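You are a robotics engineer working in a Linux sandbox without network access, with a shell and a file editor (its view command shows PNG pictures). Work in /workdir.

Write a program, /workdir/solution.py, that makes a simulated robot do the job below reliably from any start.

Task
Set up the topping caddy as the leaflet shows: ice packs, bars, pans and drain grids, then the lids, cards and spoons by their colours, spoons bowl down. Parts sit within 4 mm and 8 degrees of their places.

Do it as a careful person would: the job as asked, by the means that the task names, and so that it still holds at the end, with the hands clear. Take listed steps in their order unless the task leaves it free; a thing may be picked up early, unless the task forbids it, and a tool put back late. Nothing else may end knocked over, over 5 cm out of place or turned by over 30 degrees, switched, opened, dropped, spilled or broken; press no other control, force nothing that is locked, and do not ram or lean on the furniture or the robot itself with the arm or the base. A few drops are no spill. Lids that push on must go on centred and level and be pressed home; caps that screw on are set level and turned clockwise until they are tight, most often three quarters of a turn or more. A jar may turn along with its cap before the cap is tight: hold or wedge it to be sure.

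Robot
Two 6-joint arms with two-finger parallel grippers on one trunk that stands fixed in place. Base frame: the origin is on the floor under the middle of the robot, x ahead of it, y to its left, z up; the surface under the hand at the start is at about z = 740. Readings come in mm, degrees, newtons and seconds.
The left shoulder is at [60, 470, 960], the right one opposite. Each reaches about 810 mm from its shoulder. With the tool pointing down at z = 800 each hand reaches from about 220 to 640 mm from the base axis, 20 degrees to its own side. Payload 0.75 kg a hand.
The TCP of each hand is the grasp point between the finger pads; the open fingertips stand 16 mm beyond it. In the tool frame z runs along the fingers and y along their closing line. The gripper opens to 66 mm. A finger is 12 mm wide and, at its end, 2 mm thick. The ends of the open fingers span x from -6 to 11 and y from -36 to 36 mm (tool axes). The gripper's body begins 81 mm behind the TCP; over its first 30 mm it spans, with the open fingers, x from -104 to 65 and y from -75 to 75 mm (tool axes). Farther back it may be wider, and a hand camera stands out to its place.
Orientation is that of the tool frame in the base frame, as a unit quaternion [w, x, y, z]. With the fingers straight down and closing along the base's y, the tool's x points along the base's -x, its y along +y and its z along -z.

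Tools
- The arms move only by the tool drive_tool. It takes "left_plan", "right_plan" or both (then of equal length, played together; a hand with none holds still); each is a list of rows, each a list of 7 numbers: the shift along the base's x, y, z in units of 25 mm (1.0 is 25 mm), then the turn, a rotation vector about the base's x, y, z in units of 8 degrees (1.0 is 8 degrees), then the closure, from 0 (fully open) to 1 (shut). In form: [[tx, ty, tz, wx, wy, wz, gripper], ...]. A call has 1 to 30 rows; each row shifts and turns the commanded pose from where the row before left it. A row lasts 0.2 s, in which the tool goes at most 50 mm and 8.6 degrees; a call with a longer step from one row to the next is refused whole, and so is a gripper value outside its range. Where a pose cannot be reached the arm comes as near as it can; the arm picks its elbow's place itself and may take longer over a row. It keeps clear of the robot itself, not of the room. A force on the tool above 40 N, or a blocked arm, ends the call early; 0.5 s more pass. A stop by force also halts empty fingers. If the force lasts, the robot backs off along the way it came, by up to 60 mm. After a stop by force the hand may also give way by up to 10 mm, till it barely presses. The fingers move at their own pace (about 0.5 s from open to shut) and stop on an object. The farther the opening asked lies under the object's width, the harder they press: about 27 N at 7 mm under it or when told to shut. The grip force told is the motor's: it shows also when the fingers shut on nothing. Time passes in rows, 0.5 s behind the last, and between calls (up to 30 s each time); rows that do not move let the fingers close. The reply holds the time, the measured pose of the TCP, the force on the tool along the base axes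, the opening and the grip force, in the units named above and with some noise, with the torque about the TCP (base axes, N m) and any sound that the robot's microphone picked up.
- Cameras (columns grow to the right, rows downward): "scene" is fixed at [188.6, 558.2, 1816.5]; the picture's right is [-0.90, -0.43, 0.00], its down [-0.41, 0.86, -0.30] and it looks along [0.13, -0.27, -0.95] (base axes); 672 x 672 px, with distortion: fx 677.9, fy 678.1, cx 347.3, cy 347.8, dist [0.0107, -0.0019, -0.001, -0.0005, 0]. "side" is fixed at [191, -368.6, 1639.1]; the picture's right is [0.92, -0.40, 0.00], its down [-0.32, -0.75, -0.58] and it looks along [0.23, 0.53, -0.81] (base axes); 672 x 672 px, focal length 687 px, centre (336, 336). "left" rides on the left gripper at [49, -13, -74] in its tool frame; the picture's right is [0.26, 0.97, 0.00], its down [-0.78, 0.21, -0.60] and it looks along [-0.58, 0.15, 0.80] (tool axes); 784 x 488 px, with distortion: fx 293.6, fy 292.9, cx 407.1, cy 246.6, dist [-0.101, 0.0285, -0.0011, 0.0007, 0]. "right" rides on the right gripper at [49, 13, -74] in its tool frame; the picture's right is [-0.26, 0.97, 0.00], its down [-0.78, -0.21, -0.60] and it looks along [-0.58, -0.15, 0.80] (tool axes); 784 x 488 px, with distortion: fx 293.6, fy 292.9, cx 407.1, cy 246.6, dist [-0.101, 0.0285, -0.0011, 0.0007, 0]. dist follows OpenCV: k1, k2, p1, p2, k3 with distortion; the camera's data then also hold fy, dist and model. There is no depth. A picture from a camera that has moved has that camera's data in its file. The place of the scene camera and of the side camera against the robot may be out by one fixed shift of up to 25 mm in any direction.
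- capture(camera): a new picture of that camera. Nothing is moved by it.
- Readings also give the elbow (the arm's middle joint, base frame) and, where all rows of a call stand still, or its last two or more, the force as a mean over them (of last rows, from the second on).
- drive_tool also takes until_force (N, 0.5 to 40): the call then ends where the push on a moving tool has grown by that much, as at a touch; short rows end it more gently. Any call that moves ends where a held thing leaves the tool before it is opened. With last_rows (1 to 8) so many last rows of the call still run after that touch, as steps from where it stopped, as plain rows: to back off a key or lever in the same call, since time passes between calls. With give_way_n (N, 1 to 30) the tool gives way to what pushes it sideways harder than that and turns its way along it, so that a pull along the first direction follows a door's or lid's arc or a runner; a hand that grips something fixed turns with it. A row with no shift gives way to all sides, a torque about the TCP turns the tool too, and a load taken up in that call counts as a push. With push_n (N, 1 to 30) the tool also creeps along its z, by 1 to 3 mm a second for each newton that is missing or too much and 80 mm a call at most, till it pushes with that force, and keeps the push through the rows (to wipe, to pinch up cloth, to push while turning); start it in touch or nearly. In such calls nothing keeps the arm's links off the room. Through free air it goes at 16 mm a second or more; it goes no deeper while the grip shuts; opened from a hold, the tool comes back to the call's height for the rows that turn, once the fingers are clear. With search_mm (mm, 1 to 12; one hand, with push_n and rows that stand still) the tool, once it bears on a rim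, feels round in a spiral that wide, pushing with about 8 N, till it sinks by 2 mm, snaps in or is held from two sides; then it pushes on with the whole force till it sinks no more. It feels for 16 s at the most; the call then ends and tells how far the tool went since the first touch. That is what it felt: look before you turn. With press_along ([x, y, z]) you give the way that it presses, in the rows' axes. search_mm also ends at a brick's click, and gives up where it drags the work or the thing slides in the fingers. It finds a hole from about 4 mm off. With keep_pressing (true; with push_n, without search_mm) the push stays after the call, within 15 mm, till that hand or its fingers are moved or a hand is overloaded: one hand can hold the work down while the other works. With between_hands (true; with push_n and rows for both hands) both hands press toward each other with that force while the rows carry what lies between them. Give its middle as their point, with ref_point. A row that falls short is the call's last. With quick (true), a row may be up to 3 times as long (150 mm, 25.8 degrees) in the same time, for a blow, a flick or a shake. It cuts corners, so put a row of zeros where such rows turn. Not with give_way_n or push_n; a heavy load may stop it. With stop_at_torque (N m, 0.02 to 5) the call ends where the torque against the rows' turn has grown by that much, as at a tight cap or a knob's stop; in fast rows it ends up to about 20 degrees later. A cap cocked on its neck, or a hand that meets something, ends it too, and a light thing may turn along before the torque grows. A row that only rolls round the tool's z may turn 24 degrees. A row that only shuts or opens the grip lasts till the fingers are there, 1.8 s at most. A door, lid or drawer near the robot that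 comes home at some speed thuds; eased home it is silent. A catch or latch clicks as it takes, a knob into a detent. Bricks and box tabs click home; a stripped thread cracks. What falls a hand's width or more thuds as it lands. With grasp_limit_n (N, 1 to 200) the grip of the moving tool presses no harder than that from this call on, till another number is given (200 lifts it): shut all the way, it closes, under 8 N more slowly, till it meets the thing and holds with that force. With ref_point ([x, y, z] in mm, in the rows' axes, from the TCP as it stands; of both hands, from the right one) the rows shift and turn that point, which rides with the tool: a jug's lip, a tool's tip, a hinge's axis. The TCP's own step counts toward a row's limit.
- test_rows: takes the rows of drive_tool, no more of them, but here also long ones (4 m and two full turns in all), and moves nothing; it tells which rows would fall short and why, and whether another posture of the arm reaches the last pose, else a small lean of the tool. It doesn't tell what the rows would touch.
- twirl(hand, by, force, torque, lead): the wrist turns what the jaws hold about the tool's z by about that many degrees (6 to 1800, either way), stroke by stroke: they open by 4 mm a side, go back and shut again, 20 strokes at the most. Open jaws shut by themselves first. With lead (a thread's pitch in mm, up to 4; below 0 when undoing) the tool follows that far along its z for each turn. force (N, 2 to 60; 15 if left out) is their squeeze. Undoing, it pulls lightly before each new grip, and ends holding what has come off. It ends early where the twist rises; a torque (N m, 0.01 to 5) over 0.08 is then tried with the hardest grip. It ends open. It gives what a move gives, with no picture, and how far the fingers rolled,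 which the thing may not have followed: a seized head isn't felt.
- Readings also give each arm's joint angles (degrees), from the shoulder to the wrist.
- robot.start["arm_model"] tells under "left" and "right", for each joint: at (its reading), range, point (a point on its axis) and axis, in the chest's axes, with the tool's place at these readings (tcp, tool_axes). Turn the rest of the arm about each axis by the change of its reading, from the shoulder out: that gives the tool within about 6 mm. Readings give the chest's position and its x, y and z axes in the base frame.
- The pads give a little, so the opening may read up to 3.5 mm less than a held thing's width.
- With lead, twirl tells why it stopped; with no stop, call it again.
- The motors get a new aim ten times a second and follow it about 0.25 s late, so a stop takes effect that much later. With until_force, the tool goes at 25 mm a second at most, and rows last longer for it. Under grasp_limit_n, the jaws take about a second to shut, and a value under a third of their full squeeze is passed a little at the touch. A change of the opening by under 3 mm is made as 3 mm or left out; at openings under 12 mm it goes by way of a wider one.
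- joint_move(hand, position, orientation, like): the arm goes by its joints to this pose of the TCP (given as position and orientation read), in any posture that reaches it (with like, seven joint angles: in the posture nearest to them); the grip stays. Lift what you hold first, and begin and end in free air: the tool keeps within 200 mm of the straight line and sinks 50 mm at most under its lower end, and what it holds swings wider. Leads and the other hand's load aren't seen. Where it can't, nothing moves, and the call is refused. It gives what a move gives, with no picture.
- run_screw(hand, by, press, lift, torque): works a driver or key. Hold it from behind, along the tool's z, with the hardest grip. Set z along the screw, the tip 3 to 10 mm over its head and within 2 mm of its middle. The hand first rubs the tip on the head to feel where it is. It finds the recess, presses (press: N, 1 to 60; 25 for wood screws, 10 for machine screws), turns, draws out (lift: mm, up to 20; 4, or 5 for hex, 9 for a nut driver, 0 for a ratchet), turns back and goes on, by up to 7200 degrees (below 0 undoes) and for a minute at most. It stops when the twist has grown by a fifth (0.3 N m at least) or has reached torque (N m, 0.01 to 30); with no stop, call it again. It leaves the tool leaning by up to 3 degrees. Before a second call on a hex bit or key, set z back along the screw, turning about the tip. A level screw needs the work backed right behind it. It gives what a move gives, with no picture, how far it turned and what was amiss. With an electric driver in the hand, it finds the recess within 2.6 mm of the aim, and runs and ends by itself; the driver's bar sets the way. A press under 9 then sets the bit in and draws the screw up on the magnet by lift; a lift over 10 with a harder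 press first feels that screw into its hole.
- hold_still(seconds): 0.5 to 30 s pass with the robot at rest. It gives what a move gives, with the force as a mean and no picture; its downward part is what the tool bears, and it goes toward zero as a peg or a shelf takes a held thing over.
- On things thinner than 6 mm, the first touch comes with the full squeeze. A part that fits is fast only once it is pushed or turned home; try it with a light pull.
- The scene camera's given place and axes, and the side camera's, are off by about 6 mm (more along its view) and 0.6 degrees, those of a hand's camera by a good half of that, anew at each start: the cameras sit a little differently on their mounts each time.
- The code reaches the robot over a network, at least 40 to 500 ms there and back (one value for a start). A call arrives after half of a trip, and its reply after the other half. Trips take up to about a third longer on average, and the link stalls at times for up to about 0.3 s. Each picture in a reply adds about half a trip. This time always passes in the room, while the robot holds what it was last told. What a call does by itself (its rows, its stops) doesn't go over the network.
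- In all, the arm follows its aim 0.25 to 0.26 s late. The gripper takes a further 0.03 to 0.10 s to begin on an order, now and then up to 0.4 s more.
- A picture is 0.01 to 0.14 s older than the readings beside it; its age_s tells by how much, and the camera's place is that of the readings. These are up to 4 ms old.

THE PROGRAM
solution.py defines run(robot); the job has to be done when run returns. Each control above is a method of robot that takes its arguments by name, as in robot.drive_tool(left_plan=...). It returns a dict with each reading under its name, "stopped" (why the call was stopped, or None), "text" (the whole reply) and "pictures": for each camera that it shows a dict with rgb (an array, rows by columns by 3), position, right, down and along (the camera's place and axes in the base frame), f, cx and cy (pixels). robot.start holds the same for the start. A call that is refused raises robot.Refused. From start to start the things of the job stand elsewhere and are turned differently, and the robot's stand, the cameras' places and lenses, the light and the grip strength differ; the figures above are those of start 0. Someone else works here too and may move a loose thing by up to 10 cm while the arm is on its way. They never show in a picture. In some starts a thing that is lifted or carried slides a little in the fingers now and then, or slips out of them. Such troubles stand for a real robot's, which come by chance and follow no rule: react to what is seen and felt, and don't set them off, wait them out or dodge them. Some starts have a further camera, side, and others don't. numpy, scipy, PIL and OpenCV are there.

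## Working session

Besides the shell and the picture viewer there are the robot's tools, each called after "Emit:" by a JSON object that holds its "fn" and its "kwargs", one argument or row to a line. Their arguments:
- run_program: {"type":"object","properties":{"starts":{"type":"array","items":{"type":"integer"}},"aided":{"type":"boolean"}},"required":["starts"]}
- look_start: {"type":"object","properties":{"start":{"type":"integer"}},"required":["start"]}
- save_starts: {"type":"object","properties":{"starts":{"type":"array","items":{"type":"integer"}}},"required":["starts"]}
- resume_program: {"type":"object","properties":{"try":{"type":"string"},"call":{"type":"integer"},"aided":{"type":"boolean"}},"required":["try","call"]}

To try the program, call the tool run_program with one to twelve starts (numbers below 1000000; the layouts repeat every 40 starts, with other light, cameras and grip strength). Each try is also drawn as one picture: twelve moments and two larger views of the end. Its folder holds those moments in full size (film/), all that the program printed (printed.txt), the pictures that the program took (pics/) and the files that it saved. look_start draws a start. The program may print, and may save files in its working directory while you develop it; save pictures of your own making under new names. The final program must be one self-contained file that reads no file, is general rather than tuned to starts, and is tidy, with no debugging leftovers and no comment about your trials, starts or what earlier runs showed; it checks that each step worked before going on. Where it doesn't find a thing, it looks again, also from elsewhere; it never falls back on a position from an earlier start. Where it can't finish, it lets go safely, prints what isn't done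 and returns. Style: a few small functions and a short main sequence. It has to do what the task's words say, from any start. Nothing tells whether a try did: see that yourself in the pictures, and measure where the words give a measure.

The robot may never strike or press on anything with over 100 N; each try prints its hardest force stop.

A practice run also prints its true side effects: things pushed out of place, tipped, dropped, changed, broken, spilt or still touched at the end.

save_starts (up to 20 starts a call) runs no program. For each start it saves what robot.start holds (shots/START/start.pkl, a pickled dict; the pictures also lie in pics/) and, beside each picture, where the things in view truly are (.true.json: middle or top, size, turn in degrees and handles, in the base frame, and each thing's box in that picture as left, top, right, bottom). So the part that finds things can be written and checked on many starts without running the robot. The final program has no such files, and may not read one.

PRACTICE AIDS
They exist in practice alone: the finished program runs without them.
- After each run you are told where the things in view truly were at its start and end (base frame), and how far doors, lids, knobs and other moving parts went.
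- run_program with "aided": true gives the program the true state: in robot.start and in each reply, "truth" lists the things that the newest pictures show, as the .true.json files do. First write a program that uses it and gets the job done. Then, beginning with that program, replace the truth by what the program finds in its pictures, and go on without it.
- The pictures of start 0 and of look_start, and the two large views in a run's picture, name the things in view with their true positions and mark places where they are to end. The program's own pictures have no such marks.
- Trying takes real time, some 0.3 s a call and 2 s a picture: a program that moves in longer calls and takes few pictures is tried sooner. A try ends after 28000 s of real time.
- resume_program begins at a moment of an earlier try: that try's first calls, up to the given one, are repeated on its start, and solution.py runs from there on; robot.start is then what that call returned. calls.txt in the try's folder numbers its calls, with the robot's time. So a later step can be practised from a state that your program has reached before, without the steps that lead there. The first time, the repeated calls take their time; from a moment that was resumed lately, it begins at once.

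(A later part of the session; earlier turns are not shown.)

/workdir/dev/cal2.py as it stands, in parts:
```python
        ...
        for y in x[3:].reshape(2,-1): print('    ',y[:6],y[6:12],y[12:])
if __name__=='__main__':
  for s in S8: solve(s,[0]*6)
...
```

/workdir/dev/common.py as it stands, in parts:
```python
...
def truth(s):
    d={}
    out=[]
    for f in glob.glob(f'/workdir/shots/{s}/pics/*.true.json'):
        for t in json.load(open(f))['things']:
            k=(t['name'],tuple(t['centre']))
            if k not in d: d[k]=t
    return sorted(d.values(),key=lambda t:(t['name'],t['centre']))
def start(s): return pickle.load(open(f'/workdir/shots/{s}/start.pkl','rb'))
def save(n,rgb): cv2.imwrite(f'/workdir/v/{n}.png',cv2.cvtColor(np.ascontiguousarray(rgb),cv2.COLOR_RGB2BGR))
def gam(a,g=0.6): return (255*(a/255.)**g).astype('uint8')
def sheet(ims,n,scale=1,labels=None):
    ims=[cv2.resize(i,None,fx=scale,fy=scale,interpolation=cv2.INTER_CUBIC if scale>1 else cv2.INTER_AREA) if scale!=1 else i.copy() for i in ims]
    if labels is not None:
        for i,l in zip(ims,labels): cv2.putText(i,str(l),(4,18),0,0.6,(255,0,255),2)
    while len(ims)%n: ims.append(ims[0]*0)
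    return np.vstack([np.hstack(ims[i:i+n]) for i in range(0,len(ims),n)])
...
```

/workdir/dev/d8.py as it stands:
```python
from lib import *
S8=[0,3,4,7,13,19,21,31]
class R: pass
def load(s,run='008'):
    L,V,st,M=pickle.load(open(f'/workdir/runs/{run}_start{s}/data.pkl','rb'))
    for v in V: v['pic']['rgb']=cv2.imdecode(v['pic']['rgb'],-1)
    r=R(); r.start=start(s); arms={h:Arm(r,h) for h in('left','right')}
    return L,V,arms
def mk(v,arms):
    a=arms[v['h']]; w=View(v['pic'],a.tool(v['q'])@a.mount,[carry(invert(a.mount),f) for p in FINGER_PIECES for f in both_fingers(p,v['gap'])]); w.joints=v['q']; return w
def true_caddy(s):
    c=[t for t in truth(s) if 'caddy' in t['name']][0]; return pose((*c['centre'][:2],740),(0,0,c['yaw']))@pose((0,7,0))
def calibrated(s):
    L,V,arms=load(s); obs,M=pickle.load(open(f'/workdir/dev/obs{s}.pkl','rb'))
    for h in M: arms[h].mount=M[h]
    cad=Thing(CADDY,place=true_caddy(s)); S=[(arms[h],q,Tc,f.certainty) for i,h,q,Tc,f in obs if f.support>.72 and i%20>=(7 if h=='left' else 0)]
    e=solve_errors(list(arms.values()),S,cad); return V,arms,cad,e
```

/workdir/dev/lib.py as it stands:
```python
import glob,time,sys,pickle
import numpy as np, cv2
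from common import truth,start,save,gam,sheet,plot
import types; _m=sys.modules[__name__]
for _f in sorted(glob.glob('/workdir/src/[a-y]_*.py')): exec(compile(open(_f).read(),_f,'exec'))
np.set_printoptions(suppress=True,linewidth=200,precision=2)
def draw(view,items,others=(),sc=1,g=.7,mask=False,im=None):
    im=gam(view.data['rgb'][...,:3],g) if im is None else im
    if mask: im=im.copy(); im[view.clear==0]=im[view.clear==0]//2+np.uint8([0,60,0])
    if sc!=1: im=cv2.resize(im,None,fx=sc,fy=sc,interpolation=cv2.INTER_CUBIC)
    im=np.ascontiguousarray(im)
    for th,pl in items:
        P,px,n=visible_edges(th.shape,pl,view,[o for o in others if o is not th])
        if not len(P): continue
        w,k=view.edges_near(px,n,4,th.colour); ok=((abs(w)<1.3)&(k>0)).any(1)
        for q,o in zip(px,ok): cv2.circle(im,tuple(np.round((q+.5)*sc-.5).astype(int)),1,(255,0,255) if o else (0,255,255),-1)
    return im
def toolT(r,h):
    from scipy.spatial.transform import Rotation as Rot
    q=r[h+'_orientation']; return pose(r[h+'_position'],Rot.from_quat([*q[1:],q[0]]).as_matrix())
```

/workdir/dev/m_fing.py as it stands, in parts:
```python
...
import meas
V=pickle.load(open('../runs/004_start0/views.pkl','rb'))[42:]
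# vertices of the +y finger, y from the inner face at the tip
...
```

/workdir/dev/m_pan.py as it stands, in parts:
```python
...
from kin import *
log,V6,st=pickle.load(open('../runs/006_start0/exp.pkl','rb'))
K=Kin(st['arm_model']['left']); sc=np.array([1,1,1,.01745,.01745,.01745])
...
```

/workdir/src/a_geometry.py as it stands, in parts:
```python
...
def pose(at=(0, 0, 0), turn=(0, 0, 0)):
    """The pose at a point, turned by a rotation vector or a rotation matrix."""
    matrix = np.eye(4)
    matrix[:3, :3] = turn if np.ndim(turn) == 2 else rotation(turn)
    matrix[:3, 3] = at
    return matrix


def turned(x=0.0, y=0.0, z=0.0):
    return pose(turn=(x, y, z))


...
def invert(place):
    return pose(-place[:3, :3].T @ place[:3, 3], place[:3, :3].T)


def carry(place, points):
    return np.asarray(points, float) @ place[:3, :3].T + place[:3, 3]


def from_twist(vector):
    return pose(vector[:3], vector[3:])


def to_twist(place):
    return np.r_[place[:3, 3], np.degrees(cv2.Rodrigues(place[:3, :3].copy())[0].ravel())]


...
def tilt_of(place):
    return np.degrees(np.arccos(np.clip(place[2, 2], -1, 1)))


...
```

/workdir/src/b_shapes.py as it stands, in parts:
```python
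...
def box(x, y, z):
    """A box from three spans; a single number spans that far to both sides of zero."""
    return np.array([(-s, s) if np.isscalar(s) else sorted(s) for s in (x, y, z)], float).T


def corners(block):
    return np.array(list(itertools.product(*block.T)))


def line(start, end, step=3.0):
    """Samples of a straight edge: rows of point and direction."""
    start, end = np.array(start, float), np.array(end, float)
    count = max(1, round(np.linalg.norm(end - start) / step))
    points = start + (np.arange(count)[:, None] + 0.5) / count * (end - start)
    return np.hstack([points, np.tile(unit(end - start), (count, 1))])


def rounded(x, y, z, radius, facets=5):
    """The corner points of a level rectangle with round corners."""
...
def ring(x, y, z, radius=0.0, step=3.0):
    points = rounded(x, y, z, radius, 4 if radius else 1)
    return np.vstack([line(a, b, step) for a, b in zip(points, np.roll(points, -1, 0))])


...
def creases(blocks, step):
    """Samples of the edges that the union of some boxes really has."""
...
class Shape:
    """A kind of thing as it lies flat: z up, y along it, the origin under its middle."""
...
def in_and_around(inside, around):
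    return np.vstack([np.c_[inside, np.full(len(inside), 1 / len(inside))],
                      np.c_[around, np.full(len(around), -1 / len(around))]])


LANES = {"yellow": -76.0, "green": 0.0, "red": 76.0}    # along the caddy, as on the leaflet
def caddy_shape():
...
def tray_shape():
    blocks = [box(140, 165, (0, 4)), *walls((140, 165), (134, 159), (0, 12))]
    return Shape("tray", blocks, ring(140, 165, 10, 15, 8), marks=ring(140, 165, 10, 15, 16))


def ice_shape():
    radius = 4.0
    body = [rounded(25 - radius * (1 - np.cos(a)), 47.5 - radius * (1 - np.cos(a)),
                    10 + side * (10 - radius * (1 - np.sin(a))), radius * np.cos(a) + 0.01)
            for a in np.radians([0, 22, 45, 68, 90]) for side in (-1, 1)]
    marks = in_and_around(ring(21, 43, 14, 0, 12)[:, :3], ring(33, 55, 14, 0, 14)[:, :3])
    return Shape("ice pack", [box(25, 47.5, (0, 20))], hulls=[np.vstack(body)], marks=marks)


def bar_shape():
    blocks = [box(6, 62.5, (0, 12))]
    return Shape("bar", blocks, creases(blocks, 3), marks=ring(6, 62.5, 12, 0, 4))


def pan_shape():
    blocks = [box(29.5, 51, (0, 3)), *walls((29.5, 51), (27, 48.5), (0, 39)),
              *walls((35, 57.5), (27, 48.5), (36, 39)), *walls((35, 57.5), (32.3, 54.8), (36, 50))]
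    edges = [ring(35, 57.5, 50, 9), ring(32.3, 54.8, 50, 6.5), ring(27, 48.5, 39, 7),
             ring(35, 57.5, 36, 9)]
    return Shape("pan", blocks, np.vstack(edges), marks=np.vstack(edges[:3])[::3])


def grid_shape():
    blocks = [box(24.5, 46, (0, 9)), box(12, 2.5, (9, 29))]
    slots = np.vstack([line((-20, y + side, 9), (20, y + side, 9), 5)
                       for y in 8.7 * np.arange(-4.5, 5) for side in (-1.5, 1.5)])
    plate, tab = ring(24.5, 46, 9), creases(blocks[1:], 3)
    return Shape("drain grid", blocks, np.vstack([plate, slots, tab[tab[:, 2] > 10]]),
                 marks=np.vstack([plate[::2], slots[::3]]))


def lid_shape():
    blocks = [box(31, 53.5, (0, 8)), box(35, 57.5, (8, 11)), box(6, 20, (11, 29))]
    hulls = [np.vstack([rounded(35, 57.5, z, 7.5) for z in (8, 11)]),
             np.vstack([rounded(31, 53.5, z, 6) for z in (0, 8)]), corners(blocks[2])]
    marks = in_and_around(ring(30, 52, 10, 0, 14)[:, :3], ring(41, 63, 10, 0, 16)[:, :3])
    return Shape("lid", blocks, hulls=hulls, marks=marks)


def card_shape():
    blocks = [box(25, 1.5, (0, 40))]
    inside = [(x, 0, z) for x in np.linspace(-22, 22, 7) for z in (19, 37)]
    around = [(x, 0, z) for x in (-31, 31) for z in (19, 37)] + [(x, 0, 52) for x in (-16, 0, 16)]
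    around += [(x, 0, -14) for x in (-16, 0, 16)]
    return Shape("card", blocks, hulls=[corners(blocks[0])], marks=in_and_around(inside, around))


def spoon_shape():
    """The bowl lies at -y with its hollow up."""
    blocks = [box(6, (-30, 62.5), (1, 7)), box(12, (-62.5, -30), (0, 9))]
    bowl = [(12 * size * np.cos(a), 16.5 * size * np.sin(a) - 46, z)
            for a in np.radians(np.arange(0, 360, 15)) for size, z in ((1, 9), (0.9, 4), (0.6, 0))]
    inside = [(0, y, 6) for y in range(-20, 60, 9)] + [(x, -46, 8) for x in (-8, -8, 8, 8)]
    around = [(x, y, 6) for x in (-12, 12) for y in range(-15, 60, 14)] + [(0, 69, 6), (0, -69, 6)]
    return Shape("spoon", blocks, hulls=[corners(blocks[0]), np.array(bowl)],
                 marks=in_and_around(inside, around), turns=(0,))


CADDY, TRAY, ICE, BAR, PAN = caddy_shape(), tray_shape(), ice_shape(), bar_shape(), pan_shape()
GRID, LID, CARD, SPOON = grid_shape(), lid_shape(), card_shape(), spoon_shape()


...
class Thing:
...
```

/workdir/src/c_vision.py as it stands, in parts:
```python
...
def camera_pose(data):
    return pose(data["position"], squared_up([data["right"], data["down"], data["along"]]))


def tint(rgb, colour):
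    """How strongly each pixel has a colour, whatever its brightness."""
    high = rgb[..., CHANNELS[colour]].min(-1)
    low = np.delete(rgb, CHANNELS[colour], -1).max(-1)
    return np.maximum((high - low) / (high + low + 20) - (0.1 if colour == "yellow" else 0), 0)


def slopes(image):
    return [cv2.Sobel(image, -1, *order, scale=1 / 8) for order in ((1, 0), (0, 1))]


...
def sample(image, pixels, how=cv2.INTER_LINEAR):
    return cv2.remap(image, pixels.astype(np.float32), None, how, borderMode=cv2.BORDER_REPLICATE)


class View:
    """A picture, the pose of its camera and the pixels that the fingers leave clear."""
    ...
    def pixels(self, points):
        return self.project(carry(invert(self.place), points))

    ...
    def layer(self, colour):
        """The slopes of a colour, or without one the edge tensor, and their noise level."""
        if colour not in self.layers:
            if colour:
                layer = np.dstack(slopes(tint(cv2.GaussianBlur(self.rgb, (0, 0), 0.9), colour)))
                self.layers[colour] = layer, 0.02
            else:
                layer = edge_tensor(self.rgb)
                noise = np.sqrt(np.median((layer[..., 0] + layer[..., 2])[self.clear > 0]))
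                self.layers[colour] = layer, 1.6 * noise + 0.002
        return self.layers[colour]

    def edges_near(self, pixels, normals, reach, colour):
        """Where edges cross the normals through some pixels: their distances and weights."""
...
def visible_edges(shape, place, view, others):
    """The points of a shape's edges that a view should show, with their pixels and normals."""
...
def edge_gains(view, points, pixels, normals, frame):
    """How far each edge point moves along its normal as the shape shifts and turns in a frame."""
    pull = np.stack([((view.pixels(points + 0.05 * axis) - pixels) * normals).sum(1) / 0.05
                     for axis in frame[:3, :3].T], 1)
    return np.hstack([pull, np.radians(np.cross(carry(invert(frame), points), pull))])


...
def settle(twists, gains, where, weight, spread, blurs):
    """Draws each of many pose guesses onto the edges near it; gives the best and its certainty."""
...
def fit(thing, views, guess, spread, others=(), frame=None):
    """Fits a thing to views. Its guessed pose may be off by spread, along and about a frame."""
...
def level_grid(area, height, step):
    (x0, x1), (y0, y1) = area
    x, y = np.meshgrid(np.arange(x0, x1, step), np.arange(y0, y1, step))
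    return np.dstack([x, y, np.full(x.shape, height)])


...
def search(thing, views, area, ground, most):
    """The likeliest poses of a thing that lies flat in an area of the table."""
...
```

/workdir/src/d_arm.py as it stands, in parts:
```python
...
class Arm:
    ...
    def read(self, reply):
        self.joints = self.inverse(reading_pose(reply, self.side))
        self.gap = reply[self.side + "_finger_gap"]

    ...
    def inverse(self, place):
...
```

View /workdir/v/a.png

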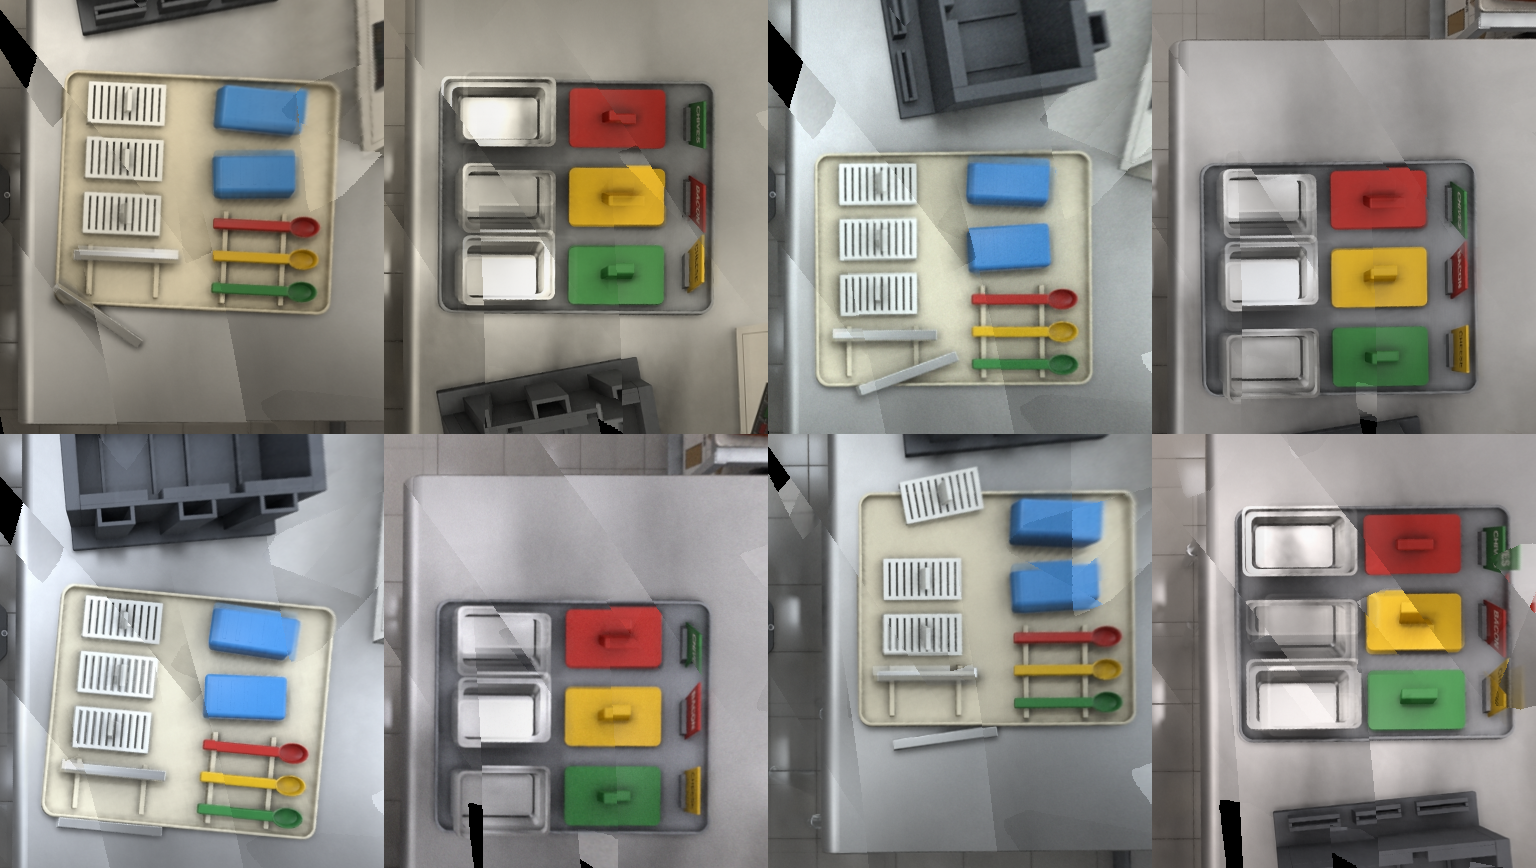

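```bash
cd /workdir/dev; cat > t.py <<'E'
from d8 import *
cv2.setNumThreads(1)
def best_views(thing,place,views,n):
    def worth(v):
        P=visible_edges(thing.shape,place,v,())[0]; return (np.linalg.norm(P-v.place[:3,3],axis=1)**-3.).sum()
    return sorted(views,key=worth,reverse=True)[:n]
for s in map(int,sys.argv[1:]):
    V,arms,cad,e=calibrated(s); print('start',s)
    for h,area,kinds in(('right',((280,740),(-420,120)),[(TRAY,None,1),(ICE,'blue',2),(BAR,None,2),(GRID,None,3)]+[(SPOON,c,1) for c in LANES]),('left',((280,740),(200,750)),[(TRAY,None,1),(PAN,None,3)]+[(k,c,1) for k in(LID,CARD) for c in LANES])):
        W=[mk(v,arms) for v in V if v['h']==h and v['tag']=='survey']
        for sh,col,n in kinds:
            th=Thing(sh,col); t=time.time(); g={TRAY:740,BAR:746,SPOON:749}.get(sh,744); r=search(th,W,area,g,n+(8 if sh is BAR else 2)); t1=time.time()-t; o=[]
            for sc,p in r:
                f=fit(th,best_views(th,p,W,3),p,(3,4,6,8,6,3) if sh is BAR else (3,3,2,1,1,3))
                tr=[t_ for t_ in truth(s) if sh.name.split()[-1] in t_['name']]; d=min([np.hypot(*(carry(f.place,sh.bounds.mean(0))[:2]-t_['centre'][:2])) for t_ in tr]+[99])
                o.append('%.2f/%.2f%s'%(sc,f.support,'*z%.0f t%.0f'%(f.place[2,3],tilt_of(f.place)) if d<10 or f.support>.7 else ''))
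            print(' ',sh.name,col or '','%.1fs %.1fs'%(t1,time.time()-t),' '.join(o))
E
(timeout 500 python t.py 3 21 > o1.txt 2>&1 &  timeout 500 python t.py 13 31 > o2.txt 2>&1; wait); cat o1.txt o2.txt
```

```text
start 3
  tray  1.7s 1.8s 0.84/0.97*z740 t0 0.57/0.77*z740 t0 0.56/0.56
  ice pack blue 0.2s 0.4s 0.68/0.84*z742 t2 0.63/0.76*z742 t2 0.30/0.33 0.30/0.30
  bar  0.6s 1.1s 0.77/0.85*z749 t3 0.75/0.56 0.73/0.56 0.72/0.59 0.70/0.66 0.70/0.50 0.68/0.65 0.67/0.59 0.67/0.50 0.67/0.66
  drain grid  0.5s 0.8s 0.91/0.90*z743 t1 0.90/0.86*z742 t0 0.89/0.92*z742 t0 0.50/0.23 0.50/0.39
  spoon yellow 0.4s 0.6s 0.99/0.75*z748 t1 0.62/0.62 0.54/0.26
  spoon green 0.4s 0.7s 0.99/0.78*z748 t1 0.67/0.30 0.66/0.55
  spoon red 0.4s 0.6s 0.99/0.61 0.53/0.19 0.42/0.11
  tray  1.9s 2.0s 0.81/0.99*z740 t0 0.62/0.93*z740 t0 0.50/0.58
  pan  1.0s 1.5s 0.81/0.85*z745 t1 0.81/0.84*z745 t1 0.78/0.81*z745 t0 0.46/0.44 0.46/0.38
  lid yellow 0.3s 0.6s 0.97/1.00*z742 t1 0.56/0.46 0.47/0.33
  lid green 0.3s 0.6s 0.93/1.00*z742 t0 0.47/0.41 0.46/0.39
  lid red 0.3s 0.7s 0.95/1.00*z745 t1 0.50/0.50 0.47/0.34
  card yellow 0.2s 0.3s 0.98/0.48*z743 t0 0.62/0.10 0.55/0.22
  card green 0.3s 0.4s 0.96/0.41*z744 t0 0.49/0.18 0.48/0.26
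  card red 0.3s 0.4s 0.97/0.57 0.57/0.11 0.52/0.02
start 21
  tray  1.9s 1.9s 0.83/0.96*z740 t0 0.52/0.60 0.52/0.84*z738 t1
  ice pack blue 0.2s 0.5s 0.94/0.74*z743 t1 0.92/0.94*z744 t1 0.43/0.35 0.43/0.34
  bar  0.5s 1.0s 0.80/0.90*z740 t2 0.76/0.55 0.73/0.52 0.70/0.83*z751 t3 0.70/0.57 0.69/0.52 0.69/0.61 0.68/0.49 0.68/0.42 0.68/0.54
  drain grid  0.6s 1.0s 0.90/0.93*z744 t1 0.88/0.92*z744 t0 0.86/0.87*z744 t1 0.50/0.26 0.48/0.40
  spoon yellow 0.3s 0.4s 0.99/0.85*z748 t1 0.62/0.61 0.62/0.32
  spoon green 0.4s 0.8s 0.99/0.77*z748 t0 0.64/0.56 0.62/0.29
  spoon red 0.4s 0.7s 0.99/0.79*z748 t0 0.57/0.31 0.38/0.10
  tray  1.8s 1.9s 0.67/1.00*z741 t0 0.51/0.92*z741 t0 0.44/0.57
  pan  1.3s 1.8s 0.73/0.79*z745 t0 0.72/0.77*z745 t1 0.53/0.72*z745 t1 0.42/0.50 0.40/0.33
  lid yellow 0.3s 0.5s 0.96/1.00*z742 t0 0.47/0.41 0.47/0.43
  lid green 0.3s 0.6s 0.95/0.92*z744 t0 0.46/0.36 0.45/0.47
  lid red 0.2s 0.5s 0.97/1.00*z744 t1 0.47/0.32 0.47/0.36
  card yellow 0.2s 0.3s 0.98/0.45*z742 t0 0.49/0.09 0.47/0.08
  card green 0.3s 0.4s 0.90/0.50*z745 t0 0.53/0.11 0.52/0.03
  card red 0.3s 0.4s 0.98/0.55 0.56/0.10 0.53/0.29
start 13
  tray  2.0s 2.0s 0.74/0.93*z740 t0 0.47/0.73*z741 t1 0.45/0.78*z740 t0
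  ice pack blue 0.2s 0.5s 0.90/0.88*z746 t1 0.90/0.65*z744 t1 0.42/0.39 0.40/0.31
  bar  0.5s 0.9s 0.69/0.59 0.68/0.59 0.68/0.79*z748 t13 0.62/0.62 0.62/0.54 0.61/0.60 0.61/0.59 0.59/0.54 0.59/0.83*z752 t6 0.58/0.54
  drain grid  0.4s 1.0s 0.83/0.89*z744 t0 0.82/0.85*z744 t1 0.80/0.85*z744 t0 0.41/0.30 0.38/0.32
  spoon yellow 0.3s 0.5s 0.99/0.80*z749 t1 0.38/0.19 0.38/0.26
  spoon green 0.4s 0.7s 0.99/0.79*z750 t0 0.66/0.55 0.64/0.29
  spoon red 0.4s 0.7s 0.99/0.80*z750 t0 0.63/0.55 0.57/0.18
  tray  1.8s 1.9s 0.76/0.70*z741 t1 0.58/0.83*z740 t1 0.48/0.94*z741 t1
  pan  1.1s 1.6s 0.80/0.82*z743 t0 0.79/0.87*z743 t1 0.70/0.78*z742 t1 0.45/0.38 0.42/0.29
  lid yellow 0.3s 0.5s 0.98/1.00*z741 t1 0.56/0.47 0.47/0.41
  lid green 0.2s 0.4s 0.96/0.98*z744 t1 0.47/0.36 0.46/0.56
  lid red 0.2s 0.6s 0.97/1.00*z743 t1 0.47/0.35 0.47/0.35
  card yellow 0.2s 0.3s 0.98/0.61*z740 t1 0.52/0.04 0.51/0.26
  card green 0.3s 0.4s 0.95/0.46*z745 t1 0.53/0.04 0.52/0.11
  card red 0.3s 0.4s 0.98/0.62 0.56/0.33 0.55/0.12
start 31
  tray  1.8s 1.9s 0.70/0.98*z737 t1 0.52/0.49 0.46/0.83*z740 t1
  ice pack blue 0.2s 0.3s 0.88/0.91*z745 t2 0.86/0.96*z745 t1 0.40/0.40 0.37/0.22
  bar  0.5s 0.8s 0.73/0.85*z740 t5 0.73/0.53 0.73/0.56 0.70/0.55 0.66/0.55 0.65/0.88*z751 t3 0.65/0.67 0.65/0.60 0.61/0.58 0.61/0.54
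  drain grid  0.5s 0.9s 0.83/0.77*z746 t1 0.79/0.75*z745 t0 0.79/0.76*z745 t3 0.48/0.26 0.47/0.35
  spoon yellow 0.3s 0.6s 0.98/0.73*z750 t1 0.63/0.40 0.60/0.28
  spoon green 0.4s 0.8s 0.98/0.74*z750 t1 0.67/0.40 0.65/0.27
  spoon red 0.3s 0.6s 0.98/0.67 0.61/0.36 0.38/0.12
  tray  2.0s 2.1s 0.78/0.87*z743 t1 0.61/0.69 0.52/0.64
  pan  1.1s 1.5s 0.82/0.77*z745 t0 0.80/0.77*z746 t0 0.75/0.70*z744 t1 0.48/0.30 0.47/0.32
  lid yellow 0.2s 0.5s 0.92/0.80*z744 t1 0.44/0.22 0.43/0.34
  lid green 0.3s 0.5s 0.94/0.76*z744 t0 0.44/0.32 0.43/0.21
  lid red 0.3s 0.6s 0.94/0.74*z747 t2 0.48/0.28 0.46/0.30
  card yellow 0.3s 0.4s 0.96/0.48 0.51/0.06 0.50/0.25
  card green 0.3s 0.4s 0.88/0.47*z744 t1 0.47/0.02 0.46/0.04
  card red 0.3s 0.4s 0.97/0.45 0.50/0.08 0.50/0.13
```

```bash
cd /workdir/dev; cat > m2.py <<'E'
from d8 import *
cv2.setNumThreads(1)
V,arms,cad,e=calibrated(0)
V4=pickle.load(open('../runs/004_start0/views.pkl','rb')); V6=pickle.load(open('../runs/006_start0/exp.pkl','rb'))[1]
def mk2(v):
    h=v['hand']; a=arms[h]; return mk(dict(h=h,pic=v['pic'],q=a.inverse(camera_pose(v['pic'])@invert(a.nominal_mount)),gap=v['read'][h+'_finger_gap']),arms)
def tune(build,par,steps,items,others=()):
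    # items: list of (colour,view,place)
    th=lambda p,c:Thing(build(p),c)
    pl=[fit(th(par,c),[w],p,(3,3,2,.7,.7,2),others).place for c,w,p in items]
    def score(p):
        sh=build(p); tot=0;n=0;new=[]
        for (c,w,p0),q in zip(items,pl):
            for it in range(2):
                P,px,nn=visible_edges(sh,q,w,others); g=edge_gains(w,P,px,nn,q); wh,wt=w.edges_near(px,nn,4,c)
                if it==0: tw,_=settle(np.zeros((1,6)),g,wh,wt,np.array([2,2,1,.3,.3,1]),[1.5,1,1,1]); q=q@from_twist(tw)
            tot+=((wt>0)*np.exp(-wh**2/2/.8**2)).max(1).mean(); new.append(q)
        return tot/len(items),new
    best,pl=score(par)
    for rnd in range(4):
        for k,st in steps.items():
            st=st/(1+rnd//2)
            for d in(st,-st):
                for _ in range(4):
                    p=dict(par); p[k]+=d; sc,new=score(p)
                    if sc>best: best,par,pl=sc,p,new
                    else: break
    print(round(best,3),{k:round(v,2) for k,v in par.items()},np.mean([p[2,3] for p in pl]).round(1)); return [(Thing(build(par),c),w,q) for (c,w,_),q in zip(items,pl)]
def crop(th,w,q,size=300):
    c=w.pixels(carry(q,corners(th.shape.bounds))); lo=np.maximum(c.min(0)-12,0); s=(c.max(0)-lo+12).max(); sc=size/s
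    im=draw(w,[(th,q)],sc=sc,g=.9); x,y=(lo*sc).astype(int); im=im[y:y+size,x:x+size]; return np.pad(im,((0,size-im.shape[0]),(0,size-im.shape[1]),(0,0)))
if __name__=='__main__':
    def ice(p):
        r=p['r']; return Shape('i',[box(25,47.5,(0,20))],hulls=[np.vstack([rounded(p['x']-r*(1-np.cos(a)),47.5-r*(1-np.cos(a)),10+s*(p['z']-r*(1-np.sin(a))),max(p['c']-r*(1-np.cos(a)),.01)) for a in np.radians([0,22,45,68,90]) for s in(-1,1)])])
    off=cad.place@invert(true_caddy(0))
    P=lambda x,y,z,yaw:pose((x-2,y-2,z),(0,0,yaw))
    r=tune(ice,dict(r=4,c=4,x=25,z=10),dict(r=.6,c=.6,x=.3,z=.3),[('blue',mk2(v),P(512,-36,744,-87)) for v in(V4[40],V4[41],V4[29],V4[37],V6[11])]); ims=[crop(*x) for x in r]
    def spoon(p):
        hb=box(p['w'],(-32,62.5),(p['z0'],p['z1']))
        bowl=[(p['bw']*s*np.cos(a),p['bl']*s*np.sin(a)-62.5+p['bl'],z) for a in np.radians(np.arange(0,360,15)) for s,z in((1,p['bz']),(p['s1'],4),(p['s0'],0))]
        return Shape('s',[hb,box(12,(-62.5,-30),(0,9))],hulls=[corners(hb),np.array(bowl)])
    r=tune(spoon,dict(w=6,z0=1,z1=7,bw=12,bl=16.5,bz=9,s1=.9,s0=.6),dict(w=.3,z0=.6,z1=.6,bw=.3,bl=.6,bz=.6,s1=.06,s0=.1),[('yellow',mk2(v),P(530,-134,749,90)) for v in(V6[9],V4[37],V4[38],V4[39],V6[11],V6[12],V4[36])]+[('green',mk2(V6[9]),P(530,-172,749,90))]); ims+=[crop(*x) for x in r[:4]+r[-1:]]
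    def grid(p):
        blocks=[box(24.5,46,(0,9)),box(12,2.5,(9,29))]
        slots=np.vstack([line((-20,y+s,9),(20,y+s,9),5) for y in p['p']*np.arange(-4.5,5) for s in(-p['w'],p['w'])]); tab=creases([box(p['tx'],p['ty'],(9,p['tz']))],3)
        return Shape('g',blocks,np.vstack([ring(p['x'],p['y'],9),slots,tab[tab[:,2]>10]]))
    r=tune(grid,dict(p=8.7,w=1.5,x=24.5,y=46,tx=12,ty=2.5,tz=29),dict(p=.1,w=.2,x=.3,y=.3,tx=.4,ty=.3,tz=.5),[(None,mk2(v),P(357,-22,744,-90)) for v in(V4[28],V4[29],V4[30],V4[31],V4[33])]); ims+=[crop(*x) for x in r]
    save('a',sheet(ims,5))
E
timeout 500 python m2.py
```

```text
0.695 {'r': 5.2, 'c': 5.2, 'x': 25, 'z': 9.85} 742.3
0.854 {'w': 5.85, 'z0': 3.4, 'z1': 6.4, 'bw': 11.55, 'bl': 17.4, 'bz': 7.8, 's1': 0.96, 's0': 0.5} 747.6
0.967 {'p': 8.6, 'w': 1.2, 'x': 24.5, 'y': 46, 'tx': 11.2, 'ty': 1.9, 'tz': 26.5} 744.5
```

View /workdir/v/a.png

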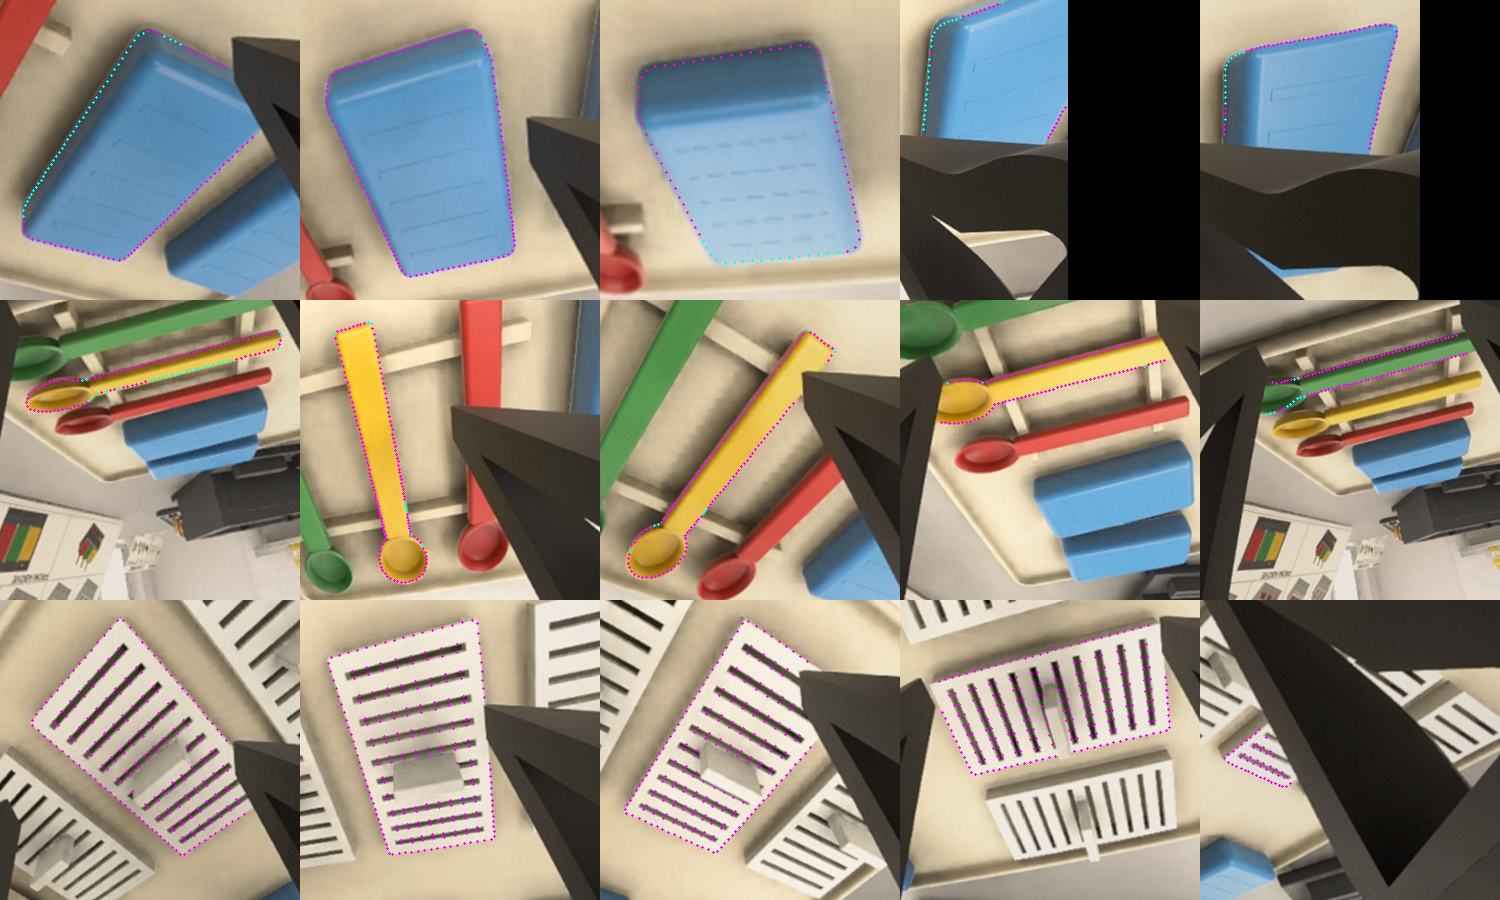

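```bash
cd /workdir/src; python - <<'E'
s=open('c_vision.py').read()
s=s.replace("""return np.maximum((high - low) / (high + low + 20) - (0.1 if colour == "yellow" else 0), 0)""","""return (high - low) / (high + low + 20) - (0.1 if colour == "yellow" else 0)""")
s=s.replace("slopes(tint(cv2.GaussianBlur(self.rgb, (0, 0), 0.9), colour))","slopes(cv2.GaussianBlur(tint(self.rgb, colour), (0, 0), 0.9))").replace("= layer, 0.02","= layer, 0.015")
open('c_vision.py','w').write(s)
s=open('b_shapes.py').read()
s=s.replace("8.7 * np.arange(-4.5, 5) for side in (-1.5, 1.5)","8.6 * np.arange(-4.5, 5) for side in (-1.25, 1.25)")
open('b_shapes.py','w').write(s)
E
cd ../dev; sed -i 's/^    r=tune(grid.*$//' m2.py; timeout 300 python m2.py; cat > t.py <<'E'
from m2 import *
from common import grid as G
W=[mk(v,arms) for v in V if v['h']=='right' and v['tag']=='survey']; th=Thing(TRAY)
T=fit(th,W,search(th,W,((400,500),(-100,0)),740,1)[0][1],(3,3,.5,.2,.2,3)).place; print(to_twist(T))
ims=[]
def rect(w,F,xr,yr,res):
    P=level_grid((xr,yr),0,1/res)[::-1]; return G(sample(w.rgb,w.pixels(carry(F,P)),cv2.INTER_CUBIC).clip(0,255).astype('uint8'),xr,yr,res,10)
if T[1,1]*0+T[0,1]<0: T=T@turned(z=180)
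print(to_twist(T))
ims=[rect(mk2(V6[12]),T@pose((0,0,10)),(10,160),(10,175),3),rect(mk2(V4[33]),T@pose((0,0,10)),(10,160),(-175,-10),3),rect(mk2(V6[9]),T@pose((140,0,0))@pose(turn=np.array([[0,0,1],[1,0,0],[0,1,0]],float)),(40,190),(-60,105),3)]
a=cv2.imread('../v/a.png')[...,::-1]; b=np.hstack(ims); save('a',np.vstack([a,np.pad(b,((0,0),(0,a.shape[1]-b.shape[1]),(0,0)))]))
E
timeout 300 python t.py
```

```text
0.944 {'r': 4.0, 'c': 5.5, 'x': 25, 'z': 9.85} 743.6
0.856 {'w': 6, 'z0': 3.4, 'z1': 6.1, 'bw': 11.7, 'bl': 17.4, 'bz': 7.8, 's1': 0.96, 's0': 0.55} 747.7
[440.22 -60.83 740.19   0.02   0.13  90.24]
[440.22 -60.83 740.19  -0.13   0.02 -89.76]
```

View /workdir/v/a.png

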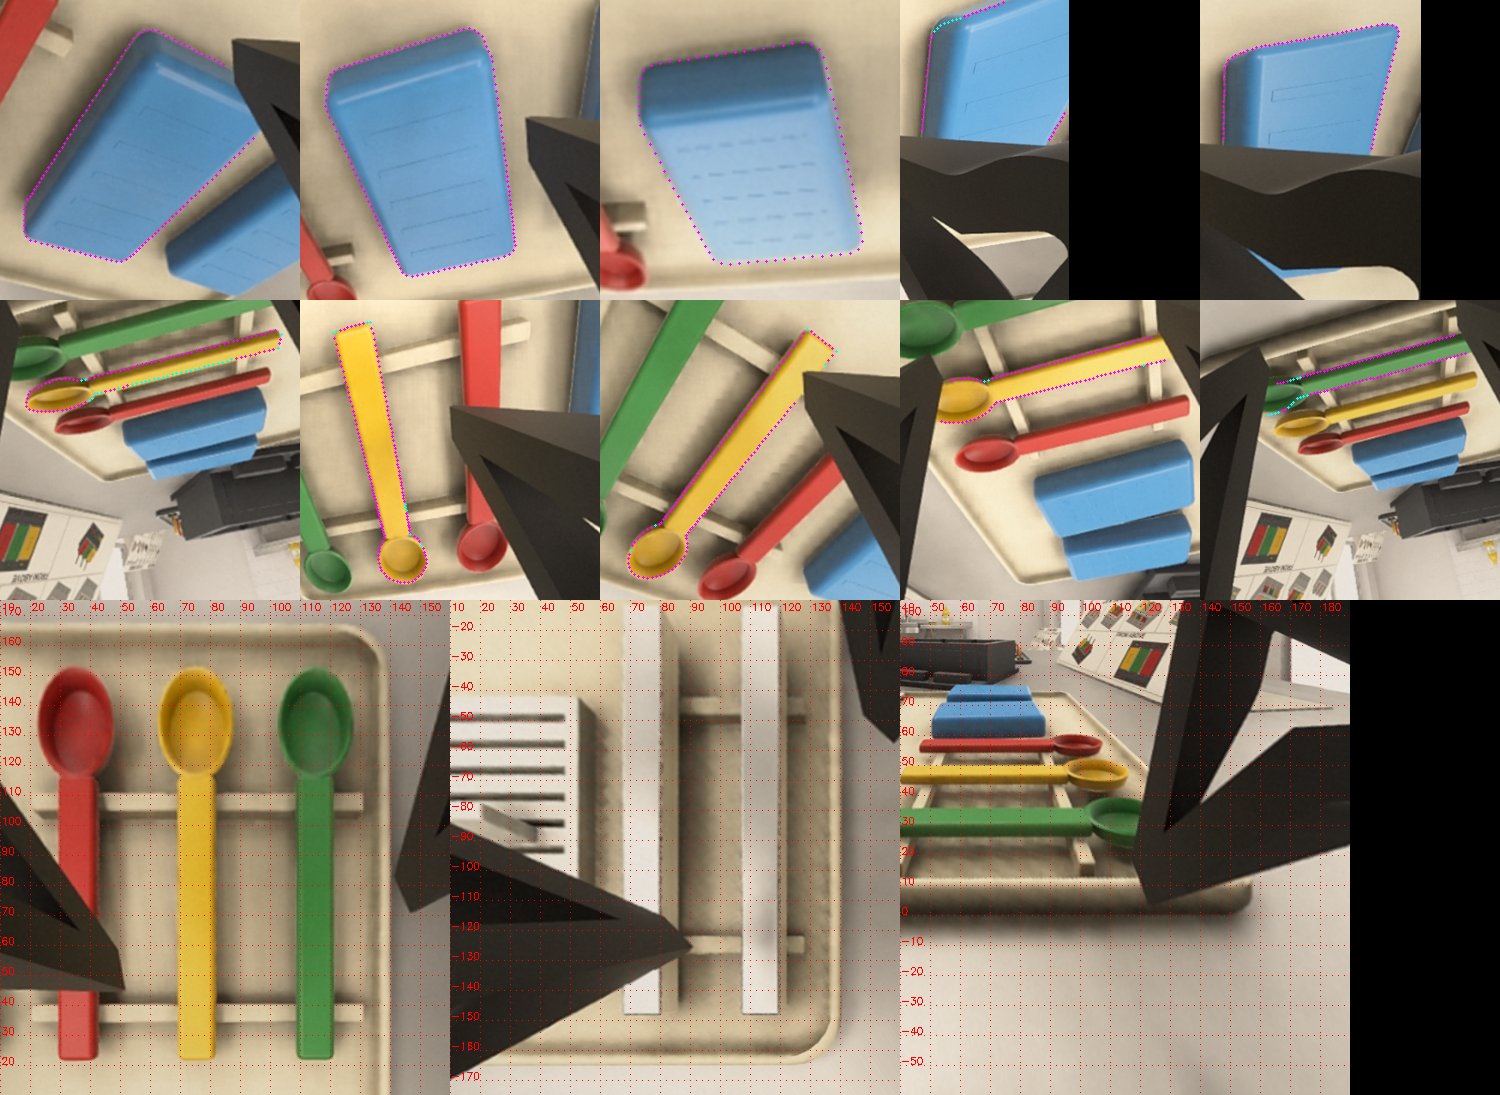

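```bash
cd /workdir/src; python - <<'E'
s=open('b_shapes.py').read()
old=s[s.index("def ice_shape"):s.index("def bar_shape")]
s=s.replace(old,'''def rails_shape():
    """The strips in a tray that the spoons and bars lie on."""
    blocks = [box((20, 130), (y - 2.5, y + 2.5), (4, 10)) for y in (37.5, 107.5)]
    blocks += [box((62, 128), (y - 2.5, y + 2.5), (4, 10)) for y in (-45.5, -125.5)]
    return Shape("rails", blocks, creases(blocks, 4))


def smooth_box(block, radius, corner):
    """The corner points of a box with rounded edges."""
    (x, y, z), middle = (block[1] - block[0]) / 2, block.mean(0)
    levels = [(radius * (1 - np.cos(a)), z - radius * (1 - np.sin(a))) for a in np.radians([0, 30, 60, 90])]
    return middle + np.vstack([rounded(x - inset, y - inset, side * height, corner - inset)
                               for inset, height in levels for side in (-1, 1)])


def ice_shape():
    blocks = [box(25, 47.5, (0, 20))]
    marks = in_and_around(ring(21, 43, 14, 0, 12)[:, :3], ring(33, 55, 14, 0, 14)[:, :3])
    return Shape("ice pack", blocks, hulls=[smooth_box(blocks[0], 4, 5.5)], marks=marks)


''')
old=s[s.index("    blocks = [box(6, (-30, 62.5)"):s.index("    inside = [(0, y, 6)")]
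s=s.replace(old,'''    blocks = [box(6, (-30, 62.5), (2.5, 7.5)), box(12, (-62.5, -28), (0.5, 8.5))]
    bowl = [(11.9 * size * np.cos(a), 17.4 * size * np.sin(a) - 45.1, z)
            for a in np.radians(np.arange(0, 360, 15)) for size, z in ((1, 8.3), (0.95, 4.5), (0.55, 0.5))]
''').replace("hulls=[corners(blocks[0]), np.array(bowl)]","hulls=[smooth_box(blocks[0], 1.5, 1.6), np.array(bowl)]")
s=s.replace("""CADDY, TRAY, ICE, BAR, PAN = caddy_shape(), tray_shape(), ice_shape(), bar_shape(), pan_shape()
GRID, LID, CARD, SPOON = grid_shape(), lid_shape(), card_shape(), spoon_shape()
""","""CADDY, TRAY, RAILS = caddy_shape(), tray_shape(), rails_shape()
ICE, BAR, PAN, GRID = ice_shape(), bar_shape(), pan_shape(), grid_shape()
LID, CARD, SPOON = lid_shape(), card_shape(), spoon_shape()
HOLDER = Shape("card holder", [box(20, (side * 2, side * 7.5), (0, 14)) for side in (-1, 1)])
""")
open('b_shapes.py','w').write(s)
E
cd ../dev; cat > t.py <<'E'
from d8 import *
from common import grid as G
ims=[]
for s in (0,3,19,25,31,20,7,12,24,37,30,14):
    p=start(s)['pictures']['scene']; w=View(p,camera_pose(p)); xr,yr=(450,950),(-350,650); P=level_grid((xr,yr),740,2)[::-1]
    im=G(gam(sample(w.rgb,w.pixels(P)).clip(0,255),1.5),xr,yr,.5,100); ims.append(im)
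save('a',sheet(ims,6,1,(0,3,19,25,31,20,7,12,24,37,30,14)))
E
timeout 300 python t.py
```

```text
(no output)
```

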